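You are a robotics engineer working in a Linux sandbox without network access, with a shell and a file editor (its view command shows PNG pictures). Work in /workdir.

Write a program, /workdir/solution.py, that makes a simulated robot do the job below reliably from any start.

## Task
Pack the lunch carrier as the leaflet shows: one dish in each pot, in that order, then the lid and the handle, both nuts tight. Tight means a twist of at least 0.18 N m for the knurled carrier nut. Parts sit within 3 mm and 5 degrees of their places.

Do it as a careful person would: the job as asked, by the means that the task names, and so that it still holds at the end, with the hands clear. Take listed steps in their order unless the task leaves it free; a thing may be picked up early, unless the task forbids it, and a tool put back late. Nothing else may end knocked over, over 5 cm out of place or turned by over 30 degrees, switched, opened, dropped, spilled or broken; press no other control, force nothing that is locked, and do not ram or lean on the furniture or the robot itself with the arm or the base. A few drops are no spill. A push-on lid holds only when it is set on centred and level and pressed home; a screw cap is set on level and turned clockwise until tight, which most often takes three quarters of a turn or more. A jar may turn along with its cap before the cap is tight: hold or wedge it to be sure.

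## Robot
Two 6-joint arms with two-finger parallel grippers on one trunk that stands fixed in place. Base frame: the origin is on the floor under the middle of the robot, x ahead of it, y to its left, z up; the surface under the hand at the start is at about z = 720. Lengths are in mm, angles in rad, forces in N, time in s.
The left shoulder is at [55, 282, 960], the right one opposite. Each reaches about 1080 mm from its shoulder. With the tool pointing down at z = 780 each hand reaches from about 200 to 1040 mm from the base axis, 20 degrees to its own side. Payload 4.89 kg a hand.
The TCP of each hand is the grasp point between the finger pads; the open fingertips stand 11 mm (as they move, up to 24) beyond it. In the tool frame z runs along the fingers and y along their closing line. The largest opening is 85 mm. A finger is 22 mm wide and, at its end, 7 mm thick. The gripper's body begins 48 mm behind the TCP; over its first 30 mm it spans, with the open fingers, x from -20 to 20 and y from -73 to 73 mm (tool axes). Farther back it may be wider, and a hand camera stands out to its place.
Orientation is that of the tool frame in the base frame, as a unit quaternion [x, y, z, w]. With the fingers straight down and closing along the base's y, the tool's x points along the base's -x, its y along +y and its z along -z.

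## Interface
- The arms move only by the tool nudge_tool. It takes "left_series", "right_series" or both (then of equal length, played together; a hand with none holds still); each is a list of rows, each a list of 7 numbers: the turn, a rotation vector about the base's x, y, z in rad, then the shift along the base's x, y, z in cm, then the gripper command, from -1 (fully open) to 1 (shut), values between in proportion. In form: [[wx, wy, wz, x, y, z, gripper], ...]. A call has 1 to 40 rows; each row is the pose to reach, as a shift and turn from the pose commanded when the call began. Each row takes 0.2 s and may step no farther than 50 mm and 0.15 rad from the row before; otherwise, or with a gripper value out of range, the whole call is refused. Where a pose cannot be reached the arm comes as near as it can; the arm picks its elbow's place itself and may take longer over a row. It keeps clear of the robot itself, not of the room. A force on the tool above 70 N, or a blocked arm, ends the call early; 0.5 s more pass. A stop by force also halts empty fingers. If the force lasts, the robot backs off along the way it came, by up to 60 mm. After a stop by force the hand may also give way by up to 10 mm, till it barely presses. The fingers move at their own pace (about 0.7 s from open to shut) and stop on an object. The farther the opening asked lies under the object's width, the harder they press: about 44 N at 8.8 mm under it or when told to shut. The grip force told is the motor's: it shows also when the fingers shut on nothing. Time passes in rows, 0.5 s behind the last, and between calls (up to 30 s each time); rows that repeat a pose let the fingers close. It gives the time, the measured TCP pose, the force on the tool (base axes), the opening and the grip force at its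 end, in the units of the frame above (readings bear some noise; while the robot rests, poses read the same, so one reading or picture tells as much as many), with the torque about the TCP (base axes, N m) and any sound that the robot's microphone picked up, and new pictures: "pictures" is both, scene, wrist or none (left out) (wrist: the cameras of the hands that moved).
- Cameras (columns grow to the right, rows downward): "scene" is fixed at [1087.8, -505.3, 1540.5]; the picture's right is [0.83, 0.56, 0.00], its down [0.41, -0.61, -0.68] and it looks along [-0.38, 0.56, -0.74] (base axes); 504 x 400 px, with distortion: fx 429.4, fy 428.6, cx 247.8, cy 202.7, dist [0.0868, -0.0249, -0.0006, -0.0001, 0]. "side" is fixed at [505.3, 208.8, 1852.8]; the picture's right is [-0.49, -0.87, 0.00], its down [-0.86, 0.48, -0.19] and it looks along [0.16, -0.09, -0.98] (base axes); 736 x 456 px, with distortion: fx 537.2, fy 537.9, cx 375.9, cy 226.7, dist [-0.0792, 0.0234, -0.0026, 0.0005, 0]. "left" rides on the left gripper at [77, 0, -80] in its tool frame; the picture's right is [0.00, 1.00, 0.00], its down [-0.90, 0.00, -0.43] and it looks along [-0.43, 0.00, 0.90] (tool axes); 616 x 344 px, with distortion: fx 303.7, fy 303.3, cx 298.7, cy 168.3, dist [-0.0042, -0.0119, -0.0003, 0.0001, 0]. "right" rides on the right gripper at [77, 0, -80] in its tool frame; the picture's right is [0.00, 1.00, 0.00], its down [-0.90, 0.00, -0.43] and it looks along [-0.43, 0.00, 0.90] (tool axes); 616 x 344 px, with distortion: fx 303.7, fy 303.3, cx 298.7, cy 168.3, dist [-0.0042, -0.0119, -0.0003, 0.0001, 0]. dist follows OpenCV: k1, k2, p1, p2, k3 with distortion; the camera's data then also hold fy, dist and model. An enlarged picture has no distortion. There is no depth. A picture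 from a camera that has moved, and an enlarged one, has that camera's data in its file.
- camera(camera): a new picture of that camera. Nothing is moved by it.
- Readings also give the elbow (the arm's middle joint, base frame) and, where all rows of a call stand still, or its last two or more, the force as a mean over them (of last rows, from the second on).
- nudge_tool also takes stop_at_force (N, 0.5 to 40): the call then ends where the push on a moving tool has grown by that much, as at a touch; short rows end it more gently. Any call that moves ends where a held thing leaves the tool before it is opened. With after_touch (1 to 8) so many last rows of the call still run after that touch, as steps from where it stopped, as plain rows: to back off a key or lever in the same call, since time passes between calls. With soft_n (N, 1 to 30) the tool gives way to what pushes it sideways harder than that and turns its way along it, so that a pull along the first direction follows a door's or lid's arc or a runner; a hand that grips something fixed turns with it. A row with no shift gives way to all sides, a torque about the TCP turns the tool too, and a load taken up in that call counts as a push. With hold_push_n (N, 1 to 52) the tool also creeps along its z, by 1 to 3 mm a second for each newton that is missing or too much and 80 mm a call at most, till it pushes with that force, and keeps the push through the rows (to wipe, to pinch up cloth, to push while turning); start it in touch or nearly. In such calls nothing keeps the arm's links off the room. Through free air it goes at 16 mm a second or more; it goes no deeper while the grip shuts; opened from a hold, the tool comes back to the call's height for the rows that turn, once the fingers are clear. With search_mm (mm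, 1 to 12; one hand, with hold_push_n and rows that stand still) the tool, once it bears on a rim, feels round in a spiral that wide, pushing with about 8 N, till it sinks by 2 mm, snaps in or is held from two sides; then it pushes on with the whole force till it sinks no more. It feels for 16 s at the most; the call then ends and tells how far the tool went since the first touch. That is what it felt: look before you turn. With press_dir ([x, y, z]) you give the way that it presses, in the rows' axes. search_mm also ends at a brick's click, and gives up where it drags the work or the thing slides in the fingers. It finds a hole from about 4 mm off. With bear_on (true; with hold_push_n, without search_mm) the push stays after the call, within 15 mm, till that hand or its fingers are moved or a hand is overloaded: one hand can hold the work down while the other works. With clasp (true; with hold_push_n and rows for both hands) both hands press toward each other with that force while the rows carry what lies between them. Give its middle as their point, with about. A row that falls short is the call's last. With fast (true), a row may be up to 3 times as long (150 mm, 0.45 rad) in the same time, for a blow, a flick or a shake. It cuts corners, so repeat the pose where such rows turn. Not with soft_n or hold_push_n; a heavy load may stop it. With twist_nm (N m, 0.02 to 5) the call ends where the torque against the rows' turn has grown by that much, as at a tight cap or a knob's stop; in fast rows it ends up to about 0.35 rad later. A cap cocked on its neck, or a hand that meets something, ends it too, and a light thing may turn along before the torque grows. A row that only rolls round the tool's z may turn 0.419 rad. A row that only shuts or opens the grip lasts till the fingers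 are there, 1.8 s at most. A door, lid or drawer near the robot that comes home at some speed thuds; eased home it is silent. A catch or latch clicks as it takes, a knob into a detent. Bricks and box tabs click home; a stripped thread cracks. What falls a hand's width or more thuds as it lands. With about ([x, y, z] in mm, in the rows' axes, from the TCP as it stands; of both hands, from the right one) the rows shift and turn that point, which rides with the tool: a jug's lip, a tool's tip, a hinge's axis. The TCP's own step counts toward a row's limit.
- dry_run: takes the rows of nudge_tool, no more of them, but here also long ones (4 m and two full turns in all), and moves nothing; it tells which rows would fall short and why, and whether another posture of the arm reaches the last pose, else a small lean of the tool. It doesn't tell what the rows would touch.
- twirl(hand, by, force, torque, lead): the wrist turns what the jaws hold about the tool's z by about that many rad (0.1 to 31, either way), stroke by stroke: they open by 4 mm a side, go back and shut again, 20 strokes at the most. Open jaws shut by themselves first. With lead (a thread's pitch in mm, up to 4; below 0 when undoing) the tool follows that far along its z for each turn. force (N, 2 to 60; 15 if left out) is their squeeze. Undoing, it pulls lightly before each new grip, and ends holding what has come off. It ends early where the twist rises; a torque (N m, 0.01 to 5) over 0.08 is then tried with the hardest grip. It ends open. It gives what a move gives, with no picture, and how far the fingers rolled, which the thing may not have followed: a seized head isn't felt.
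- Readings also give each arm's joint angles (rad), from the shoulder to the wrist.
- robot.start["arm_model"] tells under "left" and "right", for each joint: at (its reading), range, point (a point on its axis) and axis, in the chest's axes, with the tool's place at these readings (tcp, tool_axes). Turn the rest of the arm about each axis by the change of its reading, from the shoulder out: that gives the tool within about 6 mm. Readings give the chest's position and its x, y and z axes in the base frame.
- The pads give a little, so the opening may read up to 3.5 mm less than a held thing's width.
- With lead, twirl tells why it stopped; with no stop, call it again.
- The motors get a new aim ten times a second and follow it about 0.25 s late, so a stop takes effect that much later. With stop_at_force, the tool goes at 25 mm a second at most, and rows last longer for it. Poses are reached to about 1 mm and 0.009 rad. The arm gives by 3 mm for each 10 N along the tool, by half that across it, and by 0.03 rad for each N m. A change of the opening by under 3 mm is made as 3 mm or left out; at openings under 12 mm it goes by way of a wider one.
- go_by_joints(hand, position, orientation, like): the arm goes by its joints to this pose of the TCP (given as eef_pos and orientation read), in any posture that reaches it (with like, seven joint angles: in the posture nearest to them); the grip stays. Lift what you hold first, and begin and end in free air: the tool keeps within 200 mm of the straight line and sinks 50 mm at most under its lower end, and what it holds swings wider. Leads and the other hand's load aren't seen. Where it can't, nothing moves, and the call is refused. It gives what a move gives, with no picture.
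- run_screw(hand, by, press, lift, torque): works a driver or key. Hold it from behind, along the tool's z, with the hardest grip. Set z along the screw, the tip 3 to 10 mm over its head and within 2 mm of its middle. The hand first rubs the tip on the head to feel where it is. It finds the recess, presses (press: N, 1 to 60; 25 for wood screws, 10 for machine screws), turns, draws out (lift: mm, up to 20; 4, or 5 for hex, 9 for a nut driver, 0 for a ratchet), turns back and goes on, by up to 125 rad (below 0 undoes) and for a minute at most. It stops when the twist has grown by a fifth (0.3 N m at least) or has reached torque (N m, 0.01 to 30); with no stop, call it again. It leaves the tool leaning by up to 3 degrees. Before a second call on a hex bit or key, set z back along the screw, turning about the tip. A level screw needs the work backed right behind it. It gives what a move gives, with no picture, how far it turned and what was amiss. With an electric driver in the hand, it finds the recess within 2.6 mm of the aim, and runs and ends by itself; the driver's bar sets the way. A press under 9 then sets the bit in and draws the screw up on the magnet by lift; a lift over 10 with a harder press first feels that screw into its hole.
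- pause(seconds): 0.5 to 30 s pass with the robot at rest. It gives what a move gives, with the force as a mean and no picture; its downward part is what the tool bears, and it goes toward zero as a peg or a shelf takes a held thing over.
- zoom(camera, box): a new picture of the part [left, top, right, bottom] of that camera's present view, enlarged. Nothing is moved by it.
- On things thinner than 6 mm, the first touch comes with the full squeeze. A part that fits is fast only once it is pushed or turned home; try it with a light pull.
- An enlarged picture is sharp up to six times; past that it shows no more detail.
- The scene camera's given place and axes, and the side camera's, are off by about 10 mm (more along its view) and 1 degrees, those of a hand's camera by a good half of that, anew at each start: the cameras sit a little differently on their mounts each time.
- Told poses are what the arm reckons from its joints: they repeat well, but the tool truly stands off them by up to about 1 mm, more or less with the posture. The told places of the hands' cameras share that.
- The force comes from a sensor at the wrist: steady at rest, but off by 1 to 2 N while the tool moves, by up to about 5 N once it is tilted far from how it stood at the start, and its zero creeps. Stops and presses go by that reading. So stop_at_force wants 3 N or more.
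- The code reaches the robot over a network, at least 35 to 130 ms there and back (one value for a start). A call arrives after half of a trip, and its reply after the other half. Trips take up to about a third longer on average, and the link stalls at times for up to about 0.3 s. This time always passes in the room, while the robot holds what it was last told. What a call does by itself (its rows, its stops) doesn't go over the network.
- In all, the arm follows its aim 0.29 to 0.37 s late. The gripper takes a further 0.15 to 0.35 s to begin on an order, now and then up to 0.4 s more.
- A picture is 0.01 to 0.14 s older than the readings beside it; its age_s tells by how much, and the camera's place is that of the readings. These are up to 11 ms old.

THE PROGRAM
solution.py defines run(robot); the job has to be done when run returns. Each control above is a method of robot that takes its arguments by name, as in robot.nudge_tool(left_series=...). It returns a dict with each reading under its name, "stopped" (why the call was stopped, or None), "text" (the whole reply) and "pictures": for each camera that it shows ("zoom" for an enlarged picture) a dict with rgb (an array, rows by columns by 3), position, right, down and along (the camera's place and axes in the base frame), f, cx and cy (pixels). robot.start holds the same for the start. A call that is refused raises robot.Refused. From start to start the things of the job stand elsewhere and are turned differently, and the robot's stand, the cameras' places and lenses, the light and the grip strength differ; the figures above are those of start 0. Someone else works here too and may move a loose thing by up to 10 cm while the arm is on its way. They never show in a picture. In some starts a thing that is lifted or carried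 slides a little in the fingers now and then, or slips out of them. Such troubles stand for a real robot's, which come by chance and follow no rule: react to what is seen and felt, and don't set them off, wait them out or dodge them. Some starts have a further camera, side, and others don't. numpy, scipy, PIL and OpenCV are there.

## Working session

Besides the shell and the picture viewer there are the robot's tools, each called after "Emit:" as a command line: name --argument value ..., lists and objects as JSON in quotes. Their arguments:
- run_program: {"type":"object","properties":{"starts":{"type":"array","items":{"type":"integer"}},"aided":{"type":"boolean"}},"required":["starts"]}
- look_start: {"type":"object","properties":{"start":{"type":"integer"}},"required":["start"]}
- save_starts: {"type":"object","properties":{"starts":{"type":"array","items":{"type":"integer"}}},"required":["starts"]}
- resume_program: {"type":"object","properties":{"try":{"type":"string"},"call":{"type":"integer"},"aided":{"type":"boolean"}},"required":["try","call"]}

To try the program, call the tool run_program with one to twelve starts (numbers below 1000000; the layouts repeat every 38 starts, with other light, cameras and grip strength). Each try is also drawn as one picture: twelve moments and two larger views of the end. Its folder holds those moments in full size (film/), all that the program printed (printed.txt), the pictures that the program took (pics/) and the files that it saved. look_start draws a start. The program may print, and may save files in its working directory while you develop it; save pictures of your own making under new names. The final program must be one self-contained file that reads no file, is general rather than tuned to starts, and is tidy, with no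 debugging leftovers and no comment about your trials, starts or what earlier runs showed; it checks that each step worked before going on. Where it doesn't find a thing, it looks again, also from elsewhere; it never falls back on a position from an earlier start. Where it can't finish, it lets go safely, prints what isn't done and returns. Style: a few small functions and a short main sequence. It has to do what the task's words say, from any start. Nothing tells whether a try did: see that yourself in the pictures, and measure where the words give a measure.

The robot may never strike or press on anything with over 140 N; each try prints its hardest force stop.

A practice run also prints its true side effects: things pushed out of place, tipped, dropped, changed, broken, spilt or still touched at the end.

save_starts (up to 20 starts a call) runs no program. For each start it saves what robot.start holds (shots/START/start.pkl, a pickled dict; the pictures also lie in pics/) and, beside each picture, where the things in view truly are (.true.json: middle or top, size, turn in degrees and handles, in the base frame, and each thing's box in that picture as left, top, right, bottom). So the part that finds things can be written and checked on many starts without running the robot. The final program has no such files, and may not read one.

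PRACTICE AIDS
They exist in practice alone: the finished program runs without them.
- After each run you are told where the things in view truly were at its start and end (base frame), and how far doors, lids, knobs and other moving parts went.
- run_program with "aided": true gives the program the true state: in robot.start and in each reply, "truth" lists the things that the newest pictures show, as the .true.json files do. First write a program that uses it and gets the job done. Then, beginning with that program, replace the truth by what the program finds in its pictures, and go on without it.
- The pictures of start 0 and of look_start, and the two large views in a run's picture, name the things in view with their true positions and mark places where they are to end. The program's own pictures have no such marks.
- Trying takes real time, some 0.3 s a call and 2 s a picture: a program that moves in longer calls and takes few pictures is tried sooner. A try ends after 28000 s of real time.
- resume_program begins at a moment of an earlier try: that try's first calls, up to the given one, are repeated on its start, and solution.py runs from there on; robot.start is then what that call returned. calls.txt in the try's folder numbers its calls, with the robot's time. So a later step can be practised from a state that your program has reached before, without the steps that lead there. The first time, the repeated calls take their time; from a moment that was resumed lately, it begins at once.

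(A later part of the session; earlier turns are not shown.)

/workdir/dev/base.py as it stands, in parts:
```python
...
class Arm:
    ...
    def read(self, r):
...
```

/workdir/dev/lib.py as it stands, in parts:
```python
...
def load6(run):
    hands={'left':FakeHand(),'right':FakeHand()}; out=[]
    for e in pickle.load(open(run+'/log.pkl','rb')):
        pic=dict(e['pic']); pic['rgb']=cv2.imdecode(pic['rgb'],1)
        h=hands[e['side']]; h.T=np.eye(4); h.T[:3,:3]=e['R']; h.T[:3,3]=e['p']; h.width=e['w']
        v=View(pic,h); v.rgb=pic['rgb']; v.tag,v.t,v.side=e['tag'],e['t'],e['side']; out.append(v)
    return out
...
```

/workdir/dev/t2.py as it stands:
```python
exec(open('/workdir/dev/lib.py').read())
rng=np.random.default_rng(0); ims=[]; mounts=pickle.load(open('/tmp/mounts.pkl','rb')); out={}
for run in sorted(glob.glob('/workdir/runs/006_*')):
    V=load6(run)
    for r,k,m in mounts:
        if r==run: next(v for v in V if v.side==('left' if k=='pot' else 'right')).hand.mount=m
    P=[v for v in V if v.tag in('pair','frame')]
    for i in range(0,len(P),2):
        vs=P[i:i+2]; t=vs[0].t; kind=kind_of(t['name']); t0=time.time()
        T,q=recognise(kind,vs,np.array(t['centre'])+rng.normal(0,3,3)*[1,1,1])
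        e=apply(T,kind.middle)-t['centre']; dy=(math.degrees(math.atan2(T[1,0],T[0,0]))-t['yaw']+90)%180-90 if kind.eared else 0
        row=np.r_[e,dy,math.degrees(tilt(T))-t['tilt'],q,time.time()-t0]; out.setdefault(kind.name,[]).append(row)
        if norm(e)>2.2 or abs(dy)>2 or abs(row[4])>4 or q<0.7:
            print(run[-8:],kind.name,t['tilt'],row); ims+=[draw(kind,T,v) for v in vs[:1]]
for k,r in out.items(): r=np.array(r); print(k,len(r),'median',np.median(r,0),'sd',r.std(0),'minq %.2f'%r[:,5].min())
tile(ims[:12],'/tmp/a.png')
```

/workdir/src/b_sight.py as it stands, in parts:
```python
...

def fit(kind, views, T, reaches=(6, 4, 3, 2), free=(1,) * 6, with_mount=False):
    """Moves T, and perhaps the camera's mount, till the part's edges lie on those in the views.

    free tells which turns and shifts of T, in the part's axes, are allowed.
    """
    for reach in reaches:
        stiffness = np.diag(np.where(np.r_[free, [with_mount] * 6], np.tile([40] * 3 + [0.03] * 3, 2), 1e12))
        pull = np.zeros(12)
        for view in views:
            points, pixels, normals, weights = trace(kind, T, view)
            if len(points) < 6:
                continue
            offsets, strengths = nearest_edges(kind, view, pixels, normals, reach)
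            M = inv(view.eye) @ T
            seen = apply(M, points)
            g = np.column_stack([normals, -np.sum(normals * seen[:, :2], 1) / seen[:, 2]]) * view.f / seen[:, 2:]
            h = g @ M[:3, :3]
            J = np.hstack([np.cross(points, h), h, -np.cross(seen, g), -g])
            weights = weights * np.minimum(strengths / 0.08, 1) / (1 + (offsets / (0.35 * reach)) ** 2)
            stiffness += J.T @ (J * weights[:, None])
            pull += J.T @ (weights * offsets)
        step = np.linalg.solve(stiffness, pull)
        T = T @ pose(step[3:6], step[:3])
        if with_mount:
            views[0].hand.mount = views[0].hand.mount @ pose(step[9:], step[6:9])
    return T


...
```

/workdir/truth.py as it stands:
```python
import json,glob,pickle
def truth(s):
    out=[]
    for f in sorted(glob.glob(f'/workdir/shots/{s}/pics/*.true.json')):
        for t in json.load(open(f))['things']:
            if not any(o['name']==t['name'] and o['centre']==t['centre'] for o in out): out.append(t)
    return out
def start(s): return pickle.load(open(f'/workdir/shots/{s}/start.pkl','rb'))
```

View /tmp/a.png

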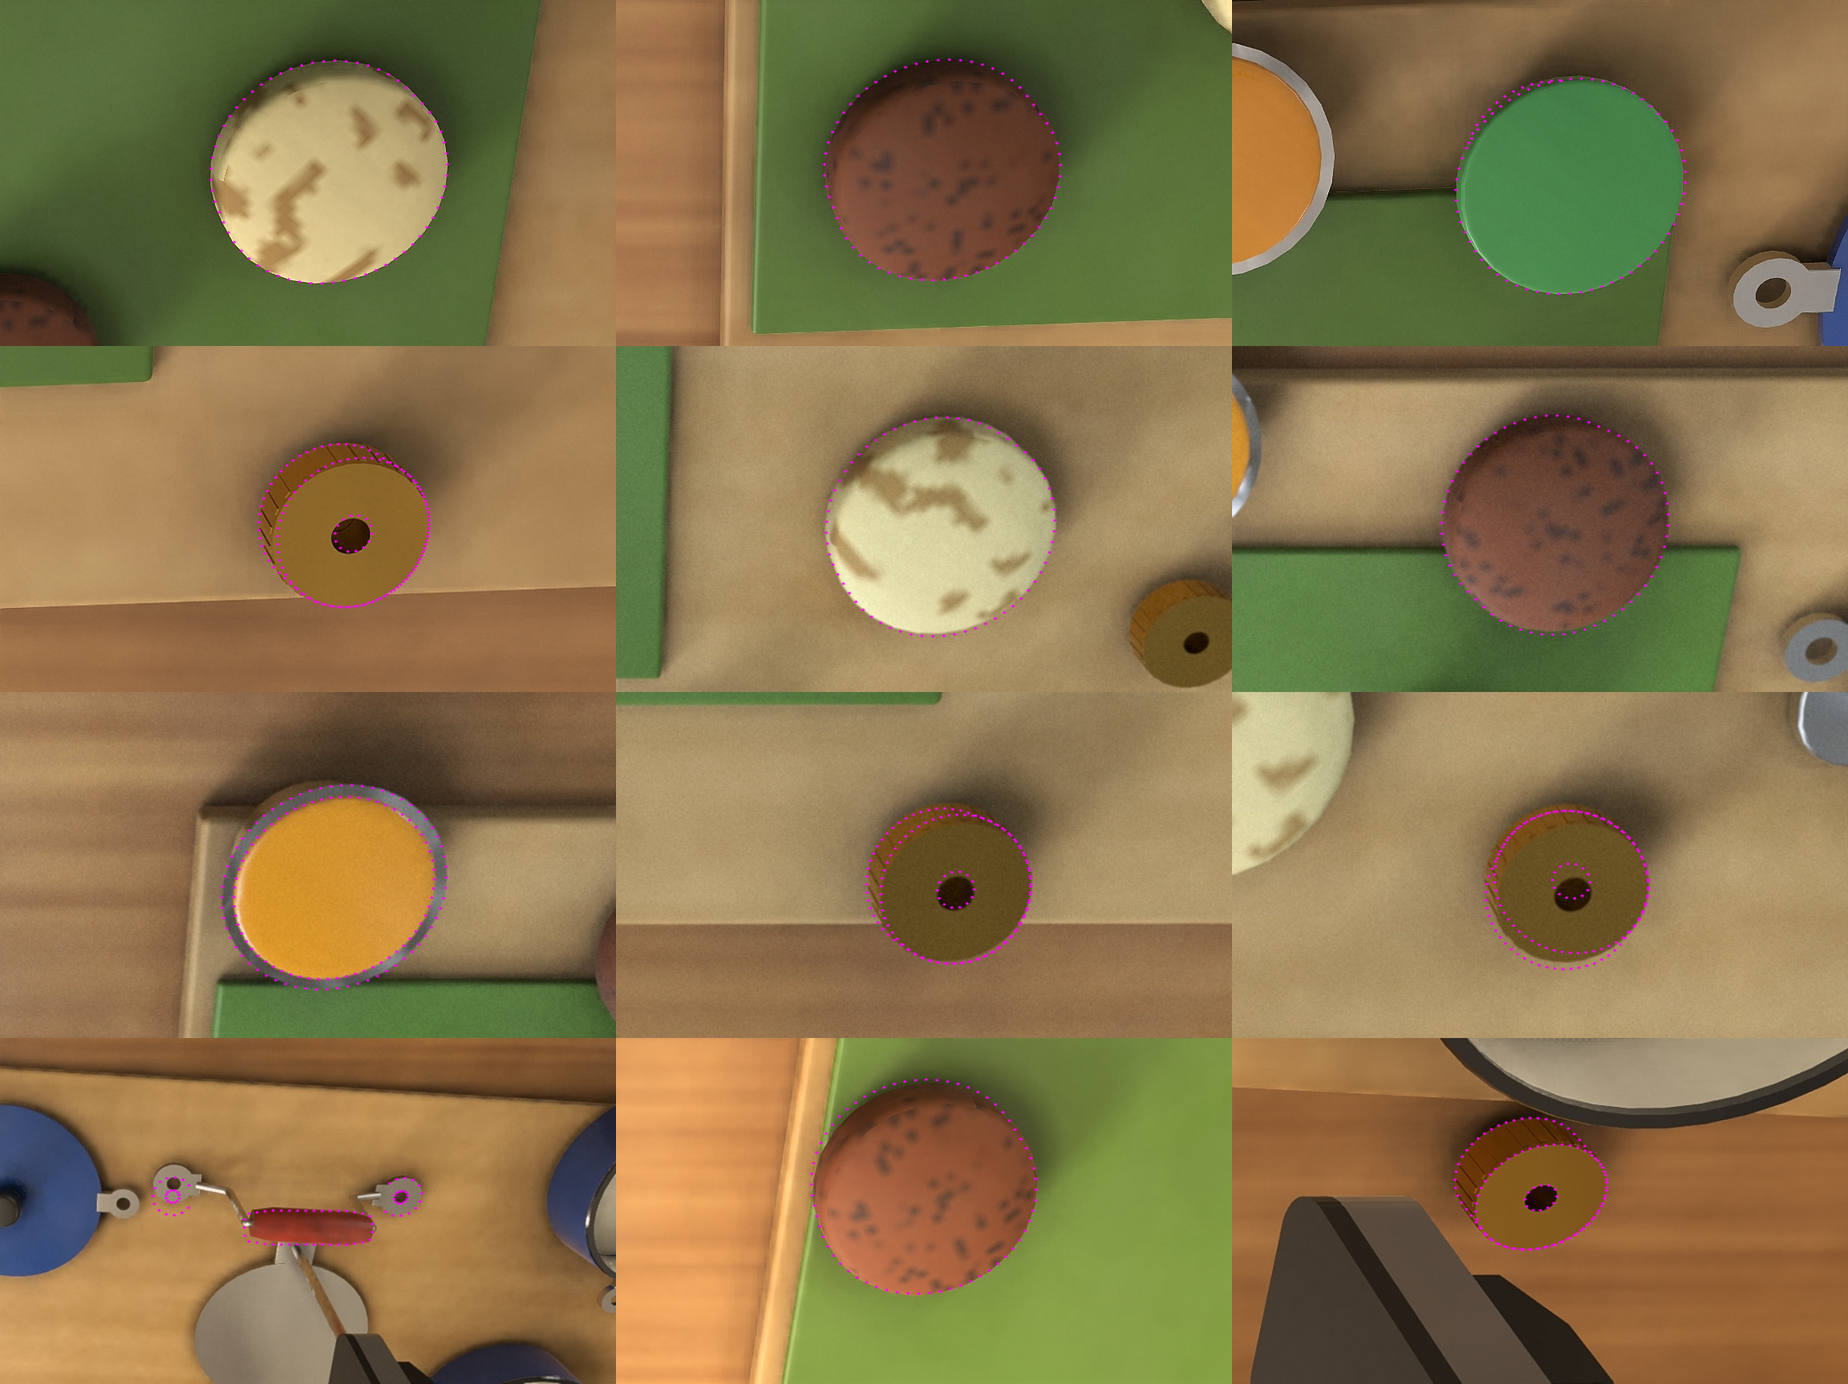

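```bash
cd /workdir; cat runs/006_start0/solution.py | sed -n 55,200p; cat dev/c1.py
```

```text
def show(a, tag=''):
    r = a.last
    print(tag, a.side, 't', r['clock'], a.p, 'F', a.F, 'M', a.M, 'w', a.width, 'gf', a.gf, r['stopped'], [l for l in r['text'].split('\n') if not l.startswith(('left_', 'right_', 'chest', 'clock'))])
def tr(r, *names):
    for t in r.get('truth', []):
        if any(n in t['name'] for n in names): print('   ', t['name'], t['centre'], t['yaw'], t['tilt'], t['foot_top_z'], {k:v for k,v in t.items() if k not in ('name','centre','yaw','tilt','foot_top_z','box','size')})
import pickle, time
CAM=np.array([77,0,-80.])
def run(robot):
    L, A = Arm(robot,'left'), Arm(robot,'right')
    T=robot.start['truth']; log=[]
    def keep(a,pic,tag,t=None):
        d=dict(pic); d['rgb']=cv2.imencode('.png',pic['rgb'])[1]
        log.append(dict(pic=d,side=a.side,p=a.p,R=a.R,w=a.width,tag=tag,t=t))
    def zoom(a,c,rad,tag,t):
        P=robot.start['pictures'][a.side]
        ax=np.array([[0,1,0],[-.903,0,-.43],[-.43,0,.903]])
        q=ax@(a.R.T@(np.array(c)-a.p)-CAM)
        u,v=P['cx']+P['f']*q[0]/q[2],P['cy']+P['f']*q[1]/q[2]
        k=float(np.clip(172/(rad*P['f']/q[2]),1.0,6))
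        u=np.clip(u,308/k,616-308/k); v=np.clip(v,172/k,344-172/k)
        keep(a,robot.zoom(camera=a.side,box=[float(x) for x in Z(u,v,k)])['pictures']['zoom'],tag,t)
    def named(n): return [t for t in T if n in t['name']]
    def home(a): a.move([560,330 if a is L else -330,1080],DOWN)
    home(L); home(A)
    fr=named('frame')[0]
    for a,s in ((L,1),(A,-1)):
        for p in ([600,s*280,1100],[600,s*100,1100]):
            r=a.move(p,rot([0,0.1,0])@DOWN,pictures='wrist'); keep(a,r['pictures'][a.side],'survey')
        t=min(named('pot'),key=lambda t:t['centre'][0]+t['centre'][1]) if a is L else named('lid')[0]
        c=np.array(t['centre']); c[2]=t['foot_top_z'][1]-(0 if a is L else 20)
        for z,yaws in ((940,(0,2,-2)),(1130,(0,))):
            for y in yaws:
                if y==-2: a.move(R=DOWN,hold=0)
                a.move([c[0],c[1],z],rz(y)@DOWN,turn=0.4 if y else 0.14); zoom(a,c,88,'cal%d'%z,t)
            a.move(R=DOWN,turn=0.4)
        for yaw,tilt in ((0,0.5),(1.57*s,-0.3)):
            R=rz(yaw)@rot([0,tilt,0])@DOWN
            a.move(c-R@(CAM+np.array([-.43,0,.903])*320),R); zoom(a,c,88,'caltilt',t)
        c=np.array(fr['centre'])
        for y in (0,1.57*s):
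            a.move([c[0],c[1],1000],rz(y)@DOWN); zoom(a,c+[0,0,10],125,'frame',fr)
        a.move(R=DOWN)
        for t in (named('pot')+named('handle') if a is L else named('lid')+named('corn')+named('patty')+named('tub')+named('flan')+named('nut')):
            c=np.array(t['centre'])
            for dy in (-90,90):
                a.move([c[0]-50,c[1]+dy-(60 if c[1]>400 else 0),960],DOWN); zoom(a,c,t['size'][0]/2+15,'pair',t)
        home(a)
    pickle.dump(log,open('log.pkl','wb'))
import sys; sys.path.insert(0,'/workdir/dev'); sys.path.insert(0,'/workdir')
from vis0 import *
from truth import *
import collections
D=collections.defaultdict(list)
for s in range(38):
    st=start(s); T=truth(s)
    for side in('left','right'):
        tool=pose(st[side+'_eef_pos'],Rotation.from_quat(st[side+'_orientation']).as_rotvec())
        v=View(st['pictures'][side],Hand(),tool,85)
        L=np.log(cv2.GaussianBlur(v.rgb.astype(np.float32),(0,0),1.5)+8)
        F=np.dstack([L[...,0]-L[...,1],L[...,2]-L[...,1],L.mean(2)])
        g=np.stack(np.meshgrid(np.arange(560,1000,8.),np.arange(-500,600,8.),[730.]),-1).reshape(-1,3); g=g[v.clear(g)]
        f=v.sample(v.pix(apply(inv(v.eye),g))[None],F)[0]
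        wood=np.median(f[(f[:,0]>0.1)&(f[:,1]<-0.15)],0); D['ref'].append(wood)
        for t in T:
            c=np.array([*t['centre'][:2],t['foot_top_z'][1]]); n=t['name']
            r={'carrier pot':25,'carrier lid':35,'lunch carrier frame':35,'knurled carrier nut':7,'carrier handle':1,'green serving mat':60}.get(n,12)
            if 'frame' in n: c[2]=735
            if 'lid' in n: c[2]=738
            if 'pot' in n: c[2]=755
            if 'handle' in n: c[2]-=8
            if t['tilt']>30: continue
            P=ring(r,0,n=12)[0]+c
            if 'board' in n: P=c+np.array([[-120,y,0] for y in range(-400,400,50)])
            m=v.clear(P)
            if m.sum()<8: continue
            if 'nut' in n or 'handle' in n:
                uv=v.pix(apply(inv(v.eye),c)); S=np.stack(np.meshgrid(np.arange(-10,11),np.arange(-10,11)),-1).reshape(-1,2)+uv
                f=v.sample(S[None],F)[0]; f=np.median(f[np.argsort(f[:,1] if 'nut' in n else -f[:,0])[:50]],0)
            else: f=np.median(v.sample(v.pix(apply(inv(v.eye),P[m]))[None],F)[0],0)
            D[n].append(f-wood)
            if 'board' in n:
                P=c+np.array([[190,y,-10] for y in range(-400,400,50)]); m=v.clear(P)
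                if m.sum()>4: D['table'].append(np.median(v.sample(v.pix(apply(inv(v.eye),P[m]))[None],F)[0],0)-wood)
for n,a in D.items():
    a=np.array(a); print('%-22s'%n,len(a),'med',np.median(a,0).round(2),'5%',np.percentile(a,5,0).round(2),'95%',np.percentile(a,95,0).round(2))
```

```bash
cd /workdir; python - <<'E'
import re
s=open('dev/lib.py').read()
s=s.replace("""        h=hands[e['side']];""","""        if e['tag']=='pair':
            k=norm(np.array(e['t']['centre'])-pic['position'])/pic['f']/float(os.environ.get('MMPX',0.33))
            if k<1:
                pic['rgb']=cv2.resize(pic['rgb'],None,fx=k,fy=k,interpolation=cv2.INTER_AREA); pic['f']*=k; pic['cx']=(pic['cx']+.5)*k-.5; pic['cy']=(pic['cy']+.5)*k-.5
        h=hands[e['side']];""")
open('dev/lib.py','w').write(s)
s=open('src/b_sight.py').read()
s=s.replace("reaches=(6, 4, 3, 2)","reaches=(9, 6, 5, 4, 3, 2)")
open('src/b_sight.py','w').write(s)
E
python dev/t2.py; MMPX=0.42 python dev/t2.py | tail -9
```

```text
6_start0 corn cake 0 [ 1.51  1.55 -2.28  0.    0.97  0.98  0.02]
6_start0 pork patty 0 [ 0.93  0.79 -2.81  0.    5.04  0.92  0.03]
6_start0 nut 0 [ 0.64  2.12 -1.12  0.    0.17  0.95  0.03]
_start10 pork patty 7 [-0.37  1.02 -2.65  0.    6.8   0.75  0.38]
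_start10 flan 0 [-0.35  0.48 -0.8   0.    0.49  0.68  0.41]
_start10 nut 0 [ 0.4   0.59 -0.52  0.    7.39  0.63  0.79]
_start17 handle 0 [ 3.21 -0.6  -1.8   4.6   4.66  0.64  0.71]
_start17 pork patty 0 [ 0.36 -0.68 -1.01  0.    4.8   0.69  0.36]
_start18 pork patty 0 [ 1.05 -0.62 -1.57  0.    5.5   0.82  0.35]
_start18 sauce tub 10 [ 1.28 -0.64 -1.11  0.   -4.12  0.73  0.61]
_start18 nut 61 [-0.7  -0.19  0.33  0.   -0.38  0.51  0.83]
_start21 pork patty 0 [-0.08 -0.32 -1.35  0.    5.42  0.89  0.02]
_start31 pork patty 0 [ 1.28  0.59 -2.22  0.    5.05  0.9   0.02]
_start31 sauce tub 72 [ 1.45  1.09 -1.41  0.    1.77  0.7   0.56]
_start32 corn cake 0 [ 1.74  0.76 -1.7   0.    1.88  0.78  0.34]
_start32 pork patty 0 [ 0.84  0.57 -2.79  0.    5.64  0.64  0.35]
_start32 sauce tub 9 [ 0.98  0.49 -1.17  0.   -6.38  0.59  0.59]
_start35 pork patty 0 [ 1.24  0.4  -1.06  0.    5.4   0.87  0.02]
_start35 flan 23 [-0.38  0.33  2.72  0.    2.33  0.59  0.38]
frame 16 median [ 0.07 -0.08 -0.37  0.19  0.09  0.88  0.16] sd [0.6  0.8  0.51 0.59 0.26 0.05 0.01] minq 0.78
pot 32 median [ 0.13 -0.12 -0.24  0.17  0.36  0.94  0.17] sd [0.54 0.45 0.54 0.34 0.25 0.03 0.45] minq 0.84
handle 8 median [ 0.55 -0.25 -0.43  0.21  0.36  0.92  0.04] sd [1.09 0.57 0.56 1.47 1.43 0.1  0.25] minq 0.64
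lid 8 median [ 0.27  0.34 -0.25  0.13  0.41  0.96  0.16] sd [0.67 0.61 0.28 0.18 0.18 0.06 0.82] minq 0.82
corn cake 8 median [ 1.17  0.52 -1.14  0.    1.07  0.96  0.02] sd [0.74 0.75 0.54 0.   1.08 0.08 0.14] minq 0.78
pork patty 8 median [ 0.88  0.49 -1.9   0.    5.41  0.85  0.19] sd [0.58 0.62 0.72 0.   0.57 0.1  0.17] minq 0.64
sauce tub 8 median [ 0.98  0.49 -1.14  0.    2.03  0.79  0.57] sd [0.64 0.82 0.5  0.   3.56 0.1  0.28] minq 0.59
flan 8 median [ 0.38  0.27 -0.3   0.    0.22  0.89  0.36] sd [0.71 0.64 1.08 0.   0.75 0.13 0.16] minq 0.59
nut 16 median [ 0.56  0.44 -0.17  0.    0.34  0.92  0.03] sd [0.71 0.78 0.64 0.   1.75 0.13 0.36] minq 0.51
frame 16 median [ 0.07 -0.08 -0.37  0.19  0.09  0.88  0.15] sd [0.6  0.8  0.51 0.59 0.26 0.05 0.01] minq 0.78
pot 32 median [ 0.13 -0.12 -0.24  0.17  0.36  0.94  0.17] sd [0.54 0.45 0.54 0.34 0.25 0.03 0.43] minq 0.84
handle 8 median [ 0.55 -0.25 -0.43  0.21  0.36  0.92  0.03] sd [1.09 0.57 0.56 1.47 1.43 0.1  0.24] minq 0.64
lid 8 median [ 0.27  0.34 -0.25  0.13  0.41  0.96  0.15] sd [0.67 0.61 0.28 0.18 0.18 0.06 0.79] minq 0.82
corn cake 8 median [ 1.19  0.52 -1.02  0.    1.13  0.97  0.02] sd [0.72 0.74 0.54 0.   0.74 0.07 0.02] minq 0.80
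pork patty 8 median [ 0.94  0.35 -1.89  0.    5.4   0.91  0.02] sd [0.58 0.57 0.77 0.   0.83 0.11 0.13] minq 0.66
sauce tub 8 median [ 0.92  0.51 -1.06  0.    2.    0.85  0.26] sd [0.65 0.82 0.46 0.   3.94 0.1  0.24] minq 0.66
flan 8 median [ 0.36  0.26 -0.28  0.    0.2   0.93  0.03] sd [0.73 0.63 1.18 0.   0.92 0.1  0.18] minq 0.66
nut 16 median [ 0.71  0.47 -0.16  0.    0.29  0.93  0.03] sd [0.7  0.78 0.66 0.   0.5  0.06 0.24] minq 0.76
```

```bash
cd /workdir; cat dev/g3.py; echo ------; cat dev/g2.py; echo -----; python -c "
from truth import *
import pprint
s=start(0); pprint.pprint(s['arm_model']['left'],width=200); print([k for k in s])
"
```

```text
import sys; sys.path.insert(0,'/workdir/dev')
from g2 import *
POT=lambda e: join(ring(54.35,36.5,n=64),ring(50.8,36.5,n=64),*ears(dict(ex=68,er=9.5,hr=4),30),eye=e,hide=[(55,36.5)])
LID=lid(dict(ro=55,rz=6.7,ex=68,er=9.5,hr=4))
def getall():
    R=[load(r) for r in sorted(glob.glob('/workdir/runs/006_*'))]
    for V in R: calib(V,'left',POT); calib(V,'right',LID)
    return R
def frame(g): return lambda e: join(ring(g['r'],g['z'],n=64),*[bar([s*g['ex'],0,15],[s*g['ex'],0,148],g['rr'],e,14) for s in(1,-1)],*[bar([s*g['ex'],0,153],[s*g['ex'],0,170],g['tr'],e,8) for s in(1,-1)],*[facing2(ring(g['er'],g['top'],s*g['ex'],16),[s*g['ex'],0,0],e) for s in(1,-1)])
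def facing2(F,c,e):
    P,T=F; a=math.atan2(c[1]-e[1],c[0]-e[0]); t=a+np.linspace(-1.3,1.3,7); u=np.column_stack([np.cos(t),np.sin(t),0*t]); r=norm(P[0,:2]-c[:2])
    return r*u+[c[0],0,P[0,2]],np.cross(Z,u)
def handle(g): return lambda e: join(*ears(g,4),bar([-20,0,g['gz']],[20,0,g['gz']],g['gr'],e,12))
def nut(g): return lambda e: join(ring(g['r'],g['z'],n=40),ring(g['hr'],g['z'],n=12))
def tub(g): return lambda e: join(ring(g['r'],g['z'],n=48))
def flan(g): return lambda e: join(ring(g['r'],g['z'],n=48),ring(g['ri'],g['zi'],n=48))
def cake(g): return lambda e: join(outline([(g['r0'],0),(g['r'],g['z0']),(g['r'],g['z1']),(g['r1'],g['h'])],e))
if __name__=='__main__':
    R=getall(); ims=[]
    def groups(name,model,tag='pair',free=(1,)*6):
        out=[]
        for V in R:
            for side in('left','right'):
                vs=[v for v in V if v.tag==tag and name in v.t['name'] and v.side==side and v.t['tilt']==0]
                for i in range(0,len(vs),2):
                    T,q,rs=fit(model,vs[i:i+2],tpose(vs[i].t),reach=(6,4,3),free=free)
                    if q>0.5: out.append([vs[i:i+2],T])
        return out
    for name,make,g,keys,tag,free in(
        ('frame',frame,dict(r=58,z=4,ex=68,rr=3,tr=3,er=2.5,top=172),['r','ex','rr','tr','top'],'frame',(0,0,1,1,1,1)),
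        ('handle',handle,dict(ex=68,er=12,hr=4,gz=52,gr=9),None,'pair',(1,)*6),
        ('nut',nut,dict(r=13.3,z=16,hr=3),['r','hr'],'pair',(1,1,0,1,1,1)),
        ('tub',tub,dict(r=24.5,z=22),['r'],'pair',(1,1,0,1,1,1)),
        ('flan',flan,dict(r=27,z=20,ri=24.5,zi=19.5),['r','ri','zi'],'pair',(1,1,0,1,1,1)),
        ('corn',cake,dict(r0=24,r=28,z0=4,z1=16,r1=24,h=20),['r','z0','z1','r1'],'pair',(0,0,0,1,1,1)),
        ('patty',cake,dict(r0=23,r=27,z0=5,z1=17,r1=22,h=22),['r','z0','z1','r1'],'pair',(0,0,0,1,1,1))):
        gr=groups(name,make(g),tag,free); print(name,len(gr))
        geom(make,g,keys or list(g),gr,free=free,iters=(3,3,2,2,2))
        E=np.array([np.r_[T[:3,3]-tpose(vs[0].t)[:3,3],np.degrees(T[:2,2])] for vs,T in gr]); print('   mean',E.mean(0).round(2),'sd',E.std(0).round(2))
        if name=='frame':
            for vs,T in gr: print('    ',vs[0].side,T[:3,3].round(2),round(math.degrees(math.atan2(T[1,0],T[0,0])),2))
            ims+=[draw(make(g),gr[k][1],gr[k][0][j]) for k,j in((0,0),(3,1),(4,0))]
        else: ims+=[draw(make(g),gr[0][1],gr[0][0][0])]
    tile(ims,'/tmp/a.png')
------
import sys; sys.path.insert(0,'/workdir/dev')
from g1 import *
def geom(make,g,keys,groups,iters=(3,2,2,2,2),mount=False,free=(1,)*6):
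    for w in iters:
        k=len(keys); Hs=np.eye(k)*0.1; bs=np.zeros(k); keep=[]; allr=[]
        for gr in groups:
            vs,T=gr; H=np.diag(np.r_[np.full(k,0),np.where(free,[30,30,30,.02,.02,.02],1e12),np.full(6,1e12) if not mount else [30,30,30,.02,.02,.02]]).astype(float); b=np.zeros(k+12)
            for v in vs:
                P,C,uv,n,m,M=trace(make(g),T,v)
                if m.sum()<3: continue
                Jg=np.column_stack([np.sum((trace(make({**g,q:g[q]+0.01}),T,v)[2]-uv)*n,1)/0.01 for q in keys])[m]
                Jg=np.where(abs(Jg)>40,0,Jg)
                P,C,uv,n=P[m],C[m],uv[m],n[m]; off,val=edges(v,uv,n,w)
                gg=np.column_stack([n*v.f,-np.sum(n*v.f*C[:,:2],1)/C[:,2]])/C[:,2:]; h=gg@M[:3,:3]
                J=np.hstack([Jg,np.cross(P,h),h,-np.cross(C,gg),-gg]); wt=np.minimum(val/0.03,1)/(1+(off/(0.35*w))**2)
                H+=J.T@(J*wt[:,None]); b+=J.T@(wt*off); allr+=list(abs(off))
            Hi=inv(H[k:,k:]); Hs+=H[:k,:k]-H[:k,k:]@Hi@H[k:,:k]; bs+=b[:k]-H[:k,k:]@Hi@b[k:]; keep.append((Hi,H,b))
        dg=np.linalg.solve(Hs,bs)
        for q,d in zip(keys,dg): g[q]+=d
        for gr,(Hi,H,b) in zip(groups,keep):
            d=Hi@(b[k:]-H[k:,:k]@dg); gr[1]=gr[1]@pose(d[3:6],d[:3])
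            if mount: gr[0][0].hand.mount=gr[0][0].hand.mount@pose(d[9:],d[6:9])
    print({q:round(float(x),2) for q,x in g.items()},'median',np.median(allr).round(2))
def report(groups):
    for vs,T in groups: print('  ',vs[0].side,vs[0].hand.mount[:3,3].round(1),np.degrees(Rotation.from_matrix(vs[0].hand.mount[:3,:3]).as_rotvec()).round(2),'err',(T[:3,3]-tpose(vs[0].t)[:3,3]).round(1),'tilt',np.degrees(T[:2,2]).round(2))
if __name__=='__main__':
    R=[load(r) for r in sorted(glob.glob('/workdir/runs/006_*'))]
    g=dict(ro=54.5,ri=50.5,ex=68,er=9.5,hr=4.3,ez=27)
    gr=[list(calib(V,'left',pot(g))[:2]) for V in R]
    geom(pot,g,list(g),gr,iters=(3,3,2,2,2,2,2,2),mount=True); report(gr)
    g=G['lid']; gr=[list(calib(V,'right',lid(g))[:2]) for V in R]
    geom(lid,g,list(g),gr,mount=True); report(gr)
-----
{'at': [0.0377, 0.04433, 0.0, 1.75702, 1.80101, 1.57062, 0.03787],
 'axis': [[0.0, 0.0, -1.0], [0.0377, 0.9993, 0.0], [0.0, 0.0, 0.0], [0.0377, 0.9993, 0.0], [-0.0377, -0.9993, 0.0], [0.9993, -0.0377, -0.0004], [0.0004, 0.0002, 1.0]],
 'point': [[60.0, 420.0, 0.0], [54.8, 282.1, 0.0], [54.8, 282.1, 0.0], [78.5, 412.3, 424.6], [459.9, 397.9, 335.0], [455.1, 271.0, 335.0], [555.0, 267.2, 235.0]],
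 'range': [[-2.96706, 2.96706], [-1.65806, 1.95477], [0.0, 0.0], [0.03491, 2.86234], [-1.15192, 4.76475], [-2.96706, 2.96706], [-3.05433, 3.05433]],
 'slides': [False, False, False, False, False, False, False],
 'tcp': [555.0, 267.2, 92.9],
 'tool_axes': [[-1.0, -0.0001, 0.0004], [-0.0001, 1.0, -0.0002], [-0.0004, -0.0002, -1.0]]}
['stopped', 'text', 'clock', 'left_eef_pos', 'left_orientation', 'left_wrist_force', 'left_moment', 'left_grip_width', 'left_grip_force', 'left_joint angles', 'left_elbow', 'right_eef_pos', 'right_orientation', 'right_wrist_force', 'right_moment', 'right_grip_width', 'right_grip_force', 'right_joint angles', 'right_elbow', 'chest position', 'chest axes', 'pictures', 'arm_model']
```

```bash
cd /workdir; cat dev/ex7.py; echo ------; cat dev/ex8.py; python - <<'E'
from truth import *
for s in range(38):
    T=truth(s); f=[t for t in T if 'frame' in t['name']][0]
    print(s,'F',f['centre'][:2],f['yaw'],'nuts',[(t['centre'],t['tilt']) for t in T if 'nut' in t['name']],'pots',[(*t['centre'][:2],t['tilt']) for t in T if 'pot' in t['name']])
E
```

```text
def run(robot):
    L, A = Arm(robot,'left'), Arm(robot,'right'); A.grip=G(25)
    fy=math.radians(-88); F=np.array([749,70,0.]); e=np.array([math.cos(fy),math.sin(fy),0])
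    def sh(tag):
        r=A.last; print(tag,'t',r['clock'],A.p,'yaw %.1f'%math.degrees(math.atan2(-A.R[1,0],-A.R[0,0])),'F',A.F,'M',A.M,'w',A.width,A.gf,(r['stopped'] or '')[:90],[l for l in r['text'].split('\n') if not l.startswith(('left_','right_','chest','clock','right joints','stopped'))])
    def watch(): tr(robot.zoom(camera='left',box=Z(299,168,3)),'nut','frame','handle')
    rod=F+68*e; z=920.0; h=0.7; pitch=1.0; stops=0
    for k in range(34):
        A.move(grip=G(35),hold=0); A.move([*rod[:2],z],rz(fy+h)@DOWN,turn=0.4,hold=0); sh('back')
        A.move(grip=G(25),hold=1)
        z-=pitch*2*h/6.283
        A.move([*rod[:2],z],rz(fy-h)@DOWN,turn=0.14,twist_nm=0.12,hold=0); sh('turn%d'%k)
        if k%6==5: watch()
        if A.last['stopped']: break
    watch()
    for tq in (0.15,0.2,0.25,0.3,0.4,0.5):
        A.move(grip=G(35),hold=0); A.move([*rod[:2],z],rz(fy+h)@DOWN,turn=0.4,hold=0); sh('back')
        A.move(grip=1,hold=3); sh('shut')
        A.move([*rod[:2],z],rz(fy-0.2)@DOWN,turn=0.03,twist_nm=tq,hold=2); sh('tight%.2f'%tq); watch()
------
def run(robot):
    L, A = Arm(robot,'left'), Arm(robot,'right'); A.grip=G(25)
    fy=math.radians(-88); F=np.array([749.5,69,0.]); e=np.array([math.cos(fy),math.sin(fy),0])
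    def sh(tag):
        r=A.last; print(tag,'t',r['clock'],A.p,'yaw %.1f'%math.degrees(math.atan2(-A.R[1,0],-A.R[0,0])),'F',A.F,'M',A.M,'w',A.width,A.gf,(r['stopped'] or '')[:70],[l for l in r['text'].split('\n') if not l.startswith(('left_','right_','chest','clock','right joints','stopped'))])
    def watch(): tr(robot.zoom(camera='left',box=Z(299,168,2)),'nut','frame','handle','lid')
    h=0.6
    def strokes(n):
        for k in range(0,n,4):
            rows=[]; z=0
            for j in range(min(4,n-k)):
                rows+=[[0,0,0,0,0,z,G(34)]]+[[0,0,0.4*i,0,0,z,G(34)] for i in(1,2,3)]+[[0,0,1.2,0,0,z,G(25)]]
                z-=0.0191
                rows+=[[0,0,0.4*i,0,0,z,G(25)] for i in(2,1,0,0)]
            A.read(robot.nudge_tool(right_series=rows)); A.cp[2]+=z*10; sh('strokes')
    def curve(rod,z,n,limit,step=0.15):
        for k in range(n):
            A.move(grip=G(34),hold=0); A.move([*rod[:2],z],rz(fy+h)@DOWN,turn=0.4,hold=0); A.read(robot.pause(seconds=1)); m0=A.M[2]
            A.move(grip=1,hold=1); out=[]
            for a in np.arange(step,1.21,step):
                A.move([*rod[:2],z],rz(fy+h-a)@DOWN,turn=0.08,hold=4); out.append(round(A.M[2],2))
                if A.M[2]>limit: break
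            print('curve zero',m0,out,A.last['clock']); watch()
            if out[-1]>limit: return
    def visit(rod,z):
        A.move(grip=G(36),hold=0); A.move([*A.cp[:2],975],rz(fy)@DOWN); A.move([*rod[:2],975]); A.move([*rod[:2],z],stop_at_force=4); sh('visit')
    r1,r2=F+68*e,F-68*e
    A.move(grip=G(34),hold=0); A.move(R=rz(fy-h)@DOWN,turn=0.4)
    strokes(24); watch()
    for k in range(6): A.read(robot.pause(seconds=0.5 if k<3 else 2)); sh('noise')
    A.move(grip=G(36),hold=0); A.move([*A.cp[:2],975],rz(fy)@DOWN)
    L.move([450,340,1050],DOWN)
    c=[833,-150.5]
    A.move([*c,975],rz(fy)@DOWN,grip=G(45)); A.move([*c,790]); A.move([*c,737+tip(27)],stop_at_force=4); A.move(grip=G(25),hold=5); sh('nut')
    A.move([*c,985]); A.move([*r2[:2],985]); A.move([*r2[:2],945],pictures='wrist'); tr(A.last,'nut','frame'); sh('hover')
    A.move([*r2[:2],917],stop_at_force=4,step=1,pictures='wrist'); sh('down'); tr(A.last,'nut','frame')
    def watch(): tr(robot.camera(camera='scene'),'nut','frame','handle','lid')
    A.move(grip=G(34),hold=0); A.move([*r2[:2],919.5],rz(fy-h)@DOWN,turn=0.4)
    strokes(24); watch()
    curve(r2,914,12,0.13)
    visit(r1,914); curve(r1,914,12,0.24)
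    visit(r2,914); curve(r2,914,4,0.24,0.06)
    visit(r1,914); curve(r1,914,1,0.5,0.06)
    A.move(grip=G(36),hold=0); A.move([*A.cp[:2],1000],pictures='both')
0 F [749.0, 70.0] -88.0 nuts [([819.0, -49.0, 738.0], 0), ([833.0, -151.0, 738.0], 0)] pots [(783.0, 250.0, 0), (620.0, 240.0, 0), (822.0, 459.0, 0), (579.0, 438.0, 0)]
1 F [790.0, -1.0] -89.0 nuts [([893.0, 76.0, 730.0], 16), ([853.0, -123.0, 738.0], 0)] pots [(865.0, 224.0, 0), (634.0, 165.0, 0), (822.0, 445.0, 12), (660.0, 351.0, 0)]
2 F [855.0, -7.0] -90.0 nuts [([975.0, 133.0, 728.0], 0), ([904.0, -241.0, 738.0], 0)] pots [(877.0, 168.0, 0), (733.0, 168.0, 0), (937.0, 359.0, 0), (694.0, 426.0, 0)]
3 F [796.0, 131.0] -91.0 nuts [([857.0, -86.0, 738.0], 0), ([827.0, 5.0, 738.0], 0)] pots [(891.0, 323.0, 0), (677.0, 308.0, 0), (876.0, 535.0, 0), (656.0, 530.0, 0)]
4 F [812.0, -23.0] -92.0 nuts [([878.0, -158.0, 738.0], 0), ([898.0, -212.0, 738.0], 0)] pots [(840.0, 151.0, 0), (696.0, 156.0, 0), (865.0, 315.0, 0), (666.0, 381.0, 0)]
5 F [755.0, -7.0] -90.0 nuts [([818.0, -155.0, 738.0], 0), ([867.0, -209.0, 728.0], 0)] pots [(791.0, 151.0, 0), (633.0, 168.0, 0), (800.0, 440.0, 11), (589.0, 422.0, 0)]
6 F [855.0, -7.0] -90.0 nuts [([874.0, -246.0, 738.0], 0), ([931.0, -273.0, 738.0], 0)] pots [(877.0, 168.0, 0), (733.0, 168.0, 0), (920.0, 373.0, 0), (720.0, 441.0, 11)]
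7 F [810.0, 45.0] -92.0 nuts [([888.0, -221.0, 738.0], 0), ([881.0, -142.0, 738.0], 0)] pots [(883.0, 250.0, 0), (695.0, 225.0, 0), (869.0, 466.0, 0), (674.0, 454.0, 0)]
8 F [755.0, 143.0] -90.0 nuts [([791.0, -10.0, 738.0], 0), ([866.0, -77.0, 728.0], 0)] pots [(859.0, 326.0, 11), (633.0, 318.0, 0), (830.0, 526.0, 0), (638.0, 591.0, 11)]
9 F [759.0, 23.0] -88.0 nuts [([822.0, -90.0, 738.0], 0), ([787.0, -195.0, 738.0], 0)] pots [(776.0, 199.0, 0), (632.0, 195.0, 0), (838.0, 443.0, 0), (627.0, 375.0, 0)]
10 F [755.0, -7.0] -90.0 nuts [([836.0, -261.0, 738.0], 0), ([787.0, -126.0, 738.0], 0)] pots [(790.0, 169.0, 0), (633.0, 168.0, 0), (786.0, 443.0, 11), (618.0, 413.0, 0)]
11 F [810.0, 30.0] -89.0 nuts [([828.0, -90.0, 738.0], 0), ([878.0, -129.0, 738.0], 0)] pots [(831.0, 205.0, 0), (674.0, 260.0, 0), (897.0, 442.0, 0), (691.0, 445.0, 0)]
12 F [794.0, -33.0] -90.0 nuts [([927.0, -169.0, 728.0], 0), ([883.0, -272.0, 738.0], 0)] pots [(816.0, 143.0, 0), (672.0, 142.0, 0), (854.0, 386.0, 0), (662.0, 417.0, 11)]
13 F [790.0, -76.0] -90.0 nuts [([923.0, 10.0, 728.0], 0), ([871.0, -301.0, 738.0], 0)] pots [(870.0, 212.0, 0), (640.0, 152.0, 0), (838.0, 374.0, 11), (619.0, 354.0, 0)]
14 F [842.0, -2.0] -89.0 nuts [([924.0, -271.0, 738.0], 0), ([930.0, -204.0, 738.0], 0)] pots [(945.0, 171.0, 11), (777.0, 225.0, 0), (914.0, 416.0, 0), (734.0, 419.0, 0)]
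15 F [850.0, 32.0] -92.0 nuts [([947.0, -144.0, 732.0], 55), ([878.0, -109.0, 738.0], 0)] pots [(878.0, 206.0, 0), (735.0, 212.0, 0), (910.0, 390.0, 0), (684.0, 405.0, 0)]
16 F [806.0, 151.0] -88.0 nuts [([880.0, -87.0, 738.0], 0), ([877.0, 39.0, 738.0], 0)] pots [(822.0, 326.0, 0), (678.0, 321.0, 0), (846.0, 575.0, 0), (679.0, 485.0, 0)]
17 F [839.0, 30.0] -2.0 nuts [([992.0, 194.0, 728.0], 0), ([949.0, -173.0, 738.0], 0)] pots [(900.0, 189.0, 0), (725.0, 232.0, 0), (936.0, 426.0, 0), (727.0, 393.0, 0)]
18 F [755.0, 43.0] -90.0 nuts [([859.0, -130.0, 732.0], 61), ([781.0, -85.0, 738.0], 0)] pots [(777.0, 218.0, 0), (627.0, 270.0, 0), (841.0, 415.0, 0), (603.0, 495.0, 10)]
19 F [903.0, -16.0] -89.0 nuts [([935.0, -140.0, 738.0], 0), ([931.0, -189.0, 738.0], 0)] pots [(921.0, 159.0, 0), (777.0, 156.0, 0), (967.0, 384.0, 0), (765.0, 373.0, 0)]
20 F [758.0, 47.0] -91.0 nuts [([823.0, -216.0, 738.0], 0), ([841.0, -149.0, 738.0], 0)] pots [(784.0, 221.0, 0), (640.0, 224.0, 0), (800.0, 424.0, 0), (617.0, 479.0, 0)]
21 F [798.0, -55.0] -91.0 nuts [([873.0, -318.0, 738.0], 0), ([925.0, 20.0, 728.0], 0)] pots [(822.0, 120.0, 0), (678.0, 121.0, 0), (855.0, 369.0, 0), (653.0, 342.0, 0)]
22 F [791.0, 63.0] -90.0 nuts [([887.0, -171.0, 738.0], 0), ([897.0, -120.0, 730.0], 16)] pots [(833.0, 254.0, 0), (668.0, 237.0, 0), (866.0, 474.0, 0), (647.0, 481.0, 0)]
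23 F [801.0, -51.0] -91.0 nuts [([873.0, -218.0, 738.0], 0), ([825.0, -202.0, 738.0], 0)] pots [(827.0, 124.0, 0), (683.0, 127.0, 0), (831.0, 304.0, 0), (655.0, 278.0, 0)]
24 F [827.0, 24.0] -98.0 nuts [([960.0, -231.0, 729.0], 14), ([927.0, -151.0, 738.0], 0)] pots [(937.0, 187.0, 0), (670.0, 225.0, 0), (905.0, 377.0, 0), (685.0, 412.0, 0)]
25 F [856.0, 61.0] -90.0 nuts [([912.0, -151.0, 738.0], 0), ([915.0, -55.0, 738.0], 0)] pots [(897.0, 220.0, 0), (709.0, 217.0, 0), (945.0, 422.0, 0), (695.0, 441.0, 0)]
26 F [762.0, 26.0] -89.0 nuts [([782.0, -168.0, 738.0], 0), ([825.0, -237.0, 738.0], 0)] pots [(828.0, 220.0, 0), (623.0, 218.0, 0), (859.0, 434.0, 11), (621.0, 413.0, 0)]
27 F [853.0, 44.0] -92.0 nuts [([880.0, -87.0, 738.0], 0), ([911.0, -142.0, 738.0], 0)] pots [(880.0, 219.0, 0), (736.0, 223.0, 0), (917.0, 439.0, 0), (720.0, 483.0, 0)]
28 F [846.0, -5.0] -90.0 nuts [([973.0, -202.0, 728.0], 0), ([962.0, -256.0, 728.0], 0)] pots [(888.0, 201.0, 0), (723.0, 169.0, 0), (871.0, 442.0, 11), (722.0, 349.0, 0)]
29 F [755.0, -7.0] -90.0 nuts [([830.0, -191.0, 738.0], 0), ([869.0, 43.0, 728.0], 0)] pots [(777.0, 168.0, 0), (633.0, 168.0, 0), (811.0, 392.0, 0), (570.0, 377.0, 0)]
30 F [860.0, -9.0] -93.0 nuts [([912.0, -204.0, 738.0], 0), ([914.0, -147.0, 738.0], 0)] pots [(915.0, 163.0, 0), (746.0, 172.0, 0), (925.0, 416.0, 0), (755.0, 352.0, 0)]
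31 F [753.0, 41.0] -92.0 nuts [([812.0, -156.0, 738.0], 0), ([788.0, -103.0, 738.0], 0)] pots [(781.0, 216.0, 0), (580.0, 302.0, 0), (850.0, 438.0, 0), (628.0, 477.0, 0)]
32 F [807.0, 0.0] -89.0 nuts [([839.0, -114.0, 738.0], 0), ([924.0, -191.0, 730.0], 41)] pots [(825.0, 175.0, 0), (634.0, 268.0, 0), (889.0, 355.0, 0), (634.0, 443.0, 11)]
33 F [805.0, 93.0] -90.0 nuts [([862.0, -66.0, 738.0], 0), ([918.0, -92.0, 728.0], 0)] pots [(858.0, 295.0, 0), (683.0, 268.0, 0), (856.0, 498.0, 0), (645.0, 458.0, 0)]
34 F [813.0, 102.0] -88.0 nuts [([882.0, -93.0, 738.0], 0), ([841.0, -10.0, 738.0], 0)] pots [(829.0, 278.0, 0), (654.0, 294.0, 0), (880.0, 511.0, 0), (670.0, 505.0, 0)]
35 F [840.0, 45.0] -89.0 nuts [([951.0, -141.0, 733.0], 90), ([872.0, -119.0, 738.0], 0)] pots [(913.0, 266.0, 0), (715.0, 218.0, 0), (901.0, 463.0, 0), (662.0, 474.0, 0)]
36 F [800.0, 118.0] -89.0 nuts [([841.0, -30.0, 738.0], 0), ([865.0, -94.0, 738.0], 0)] pots [(818.0, 293.0, 0), (674.0, 289.0, 0), (826.0, 537.0, 0), (618.0, 497.0, 0)]
37 F [800.0, 22.0] -91.0 nuts [([867.0, -113.0, 738.0], 0), ([869.0, -167.0, 738.0], 0)] pots [(825.0, 197.0, 0), (681.0, 199.0, 0), (872.0, 443.0, 0), (676.0, 457.0, 0)]
```

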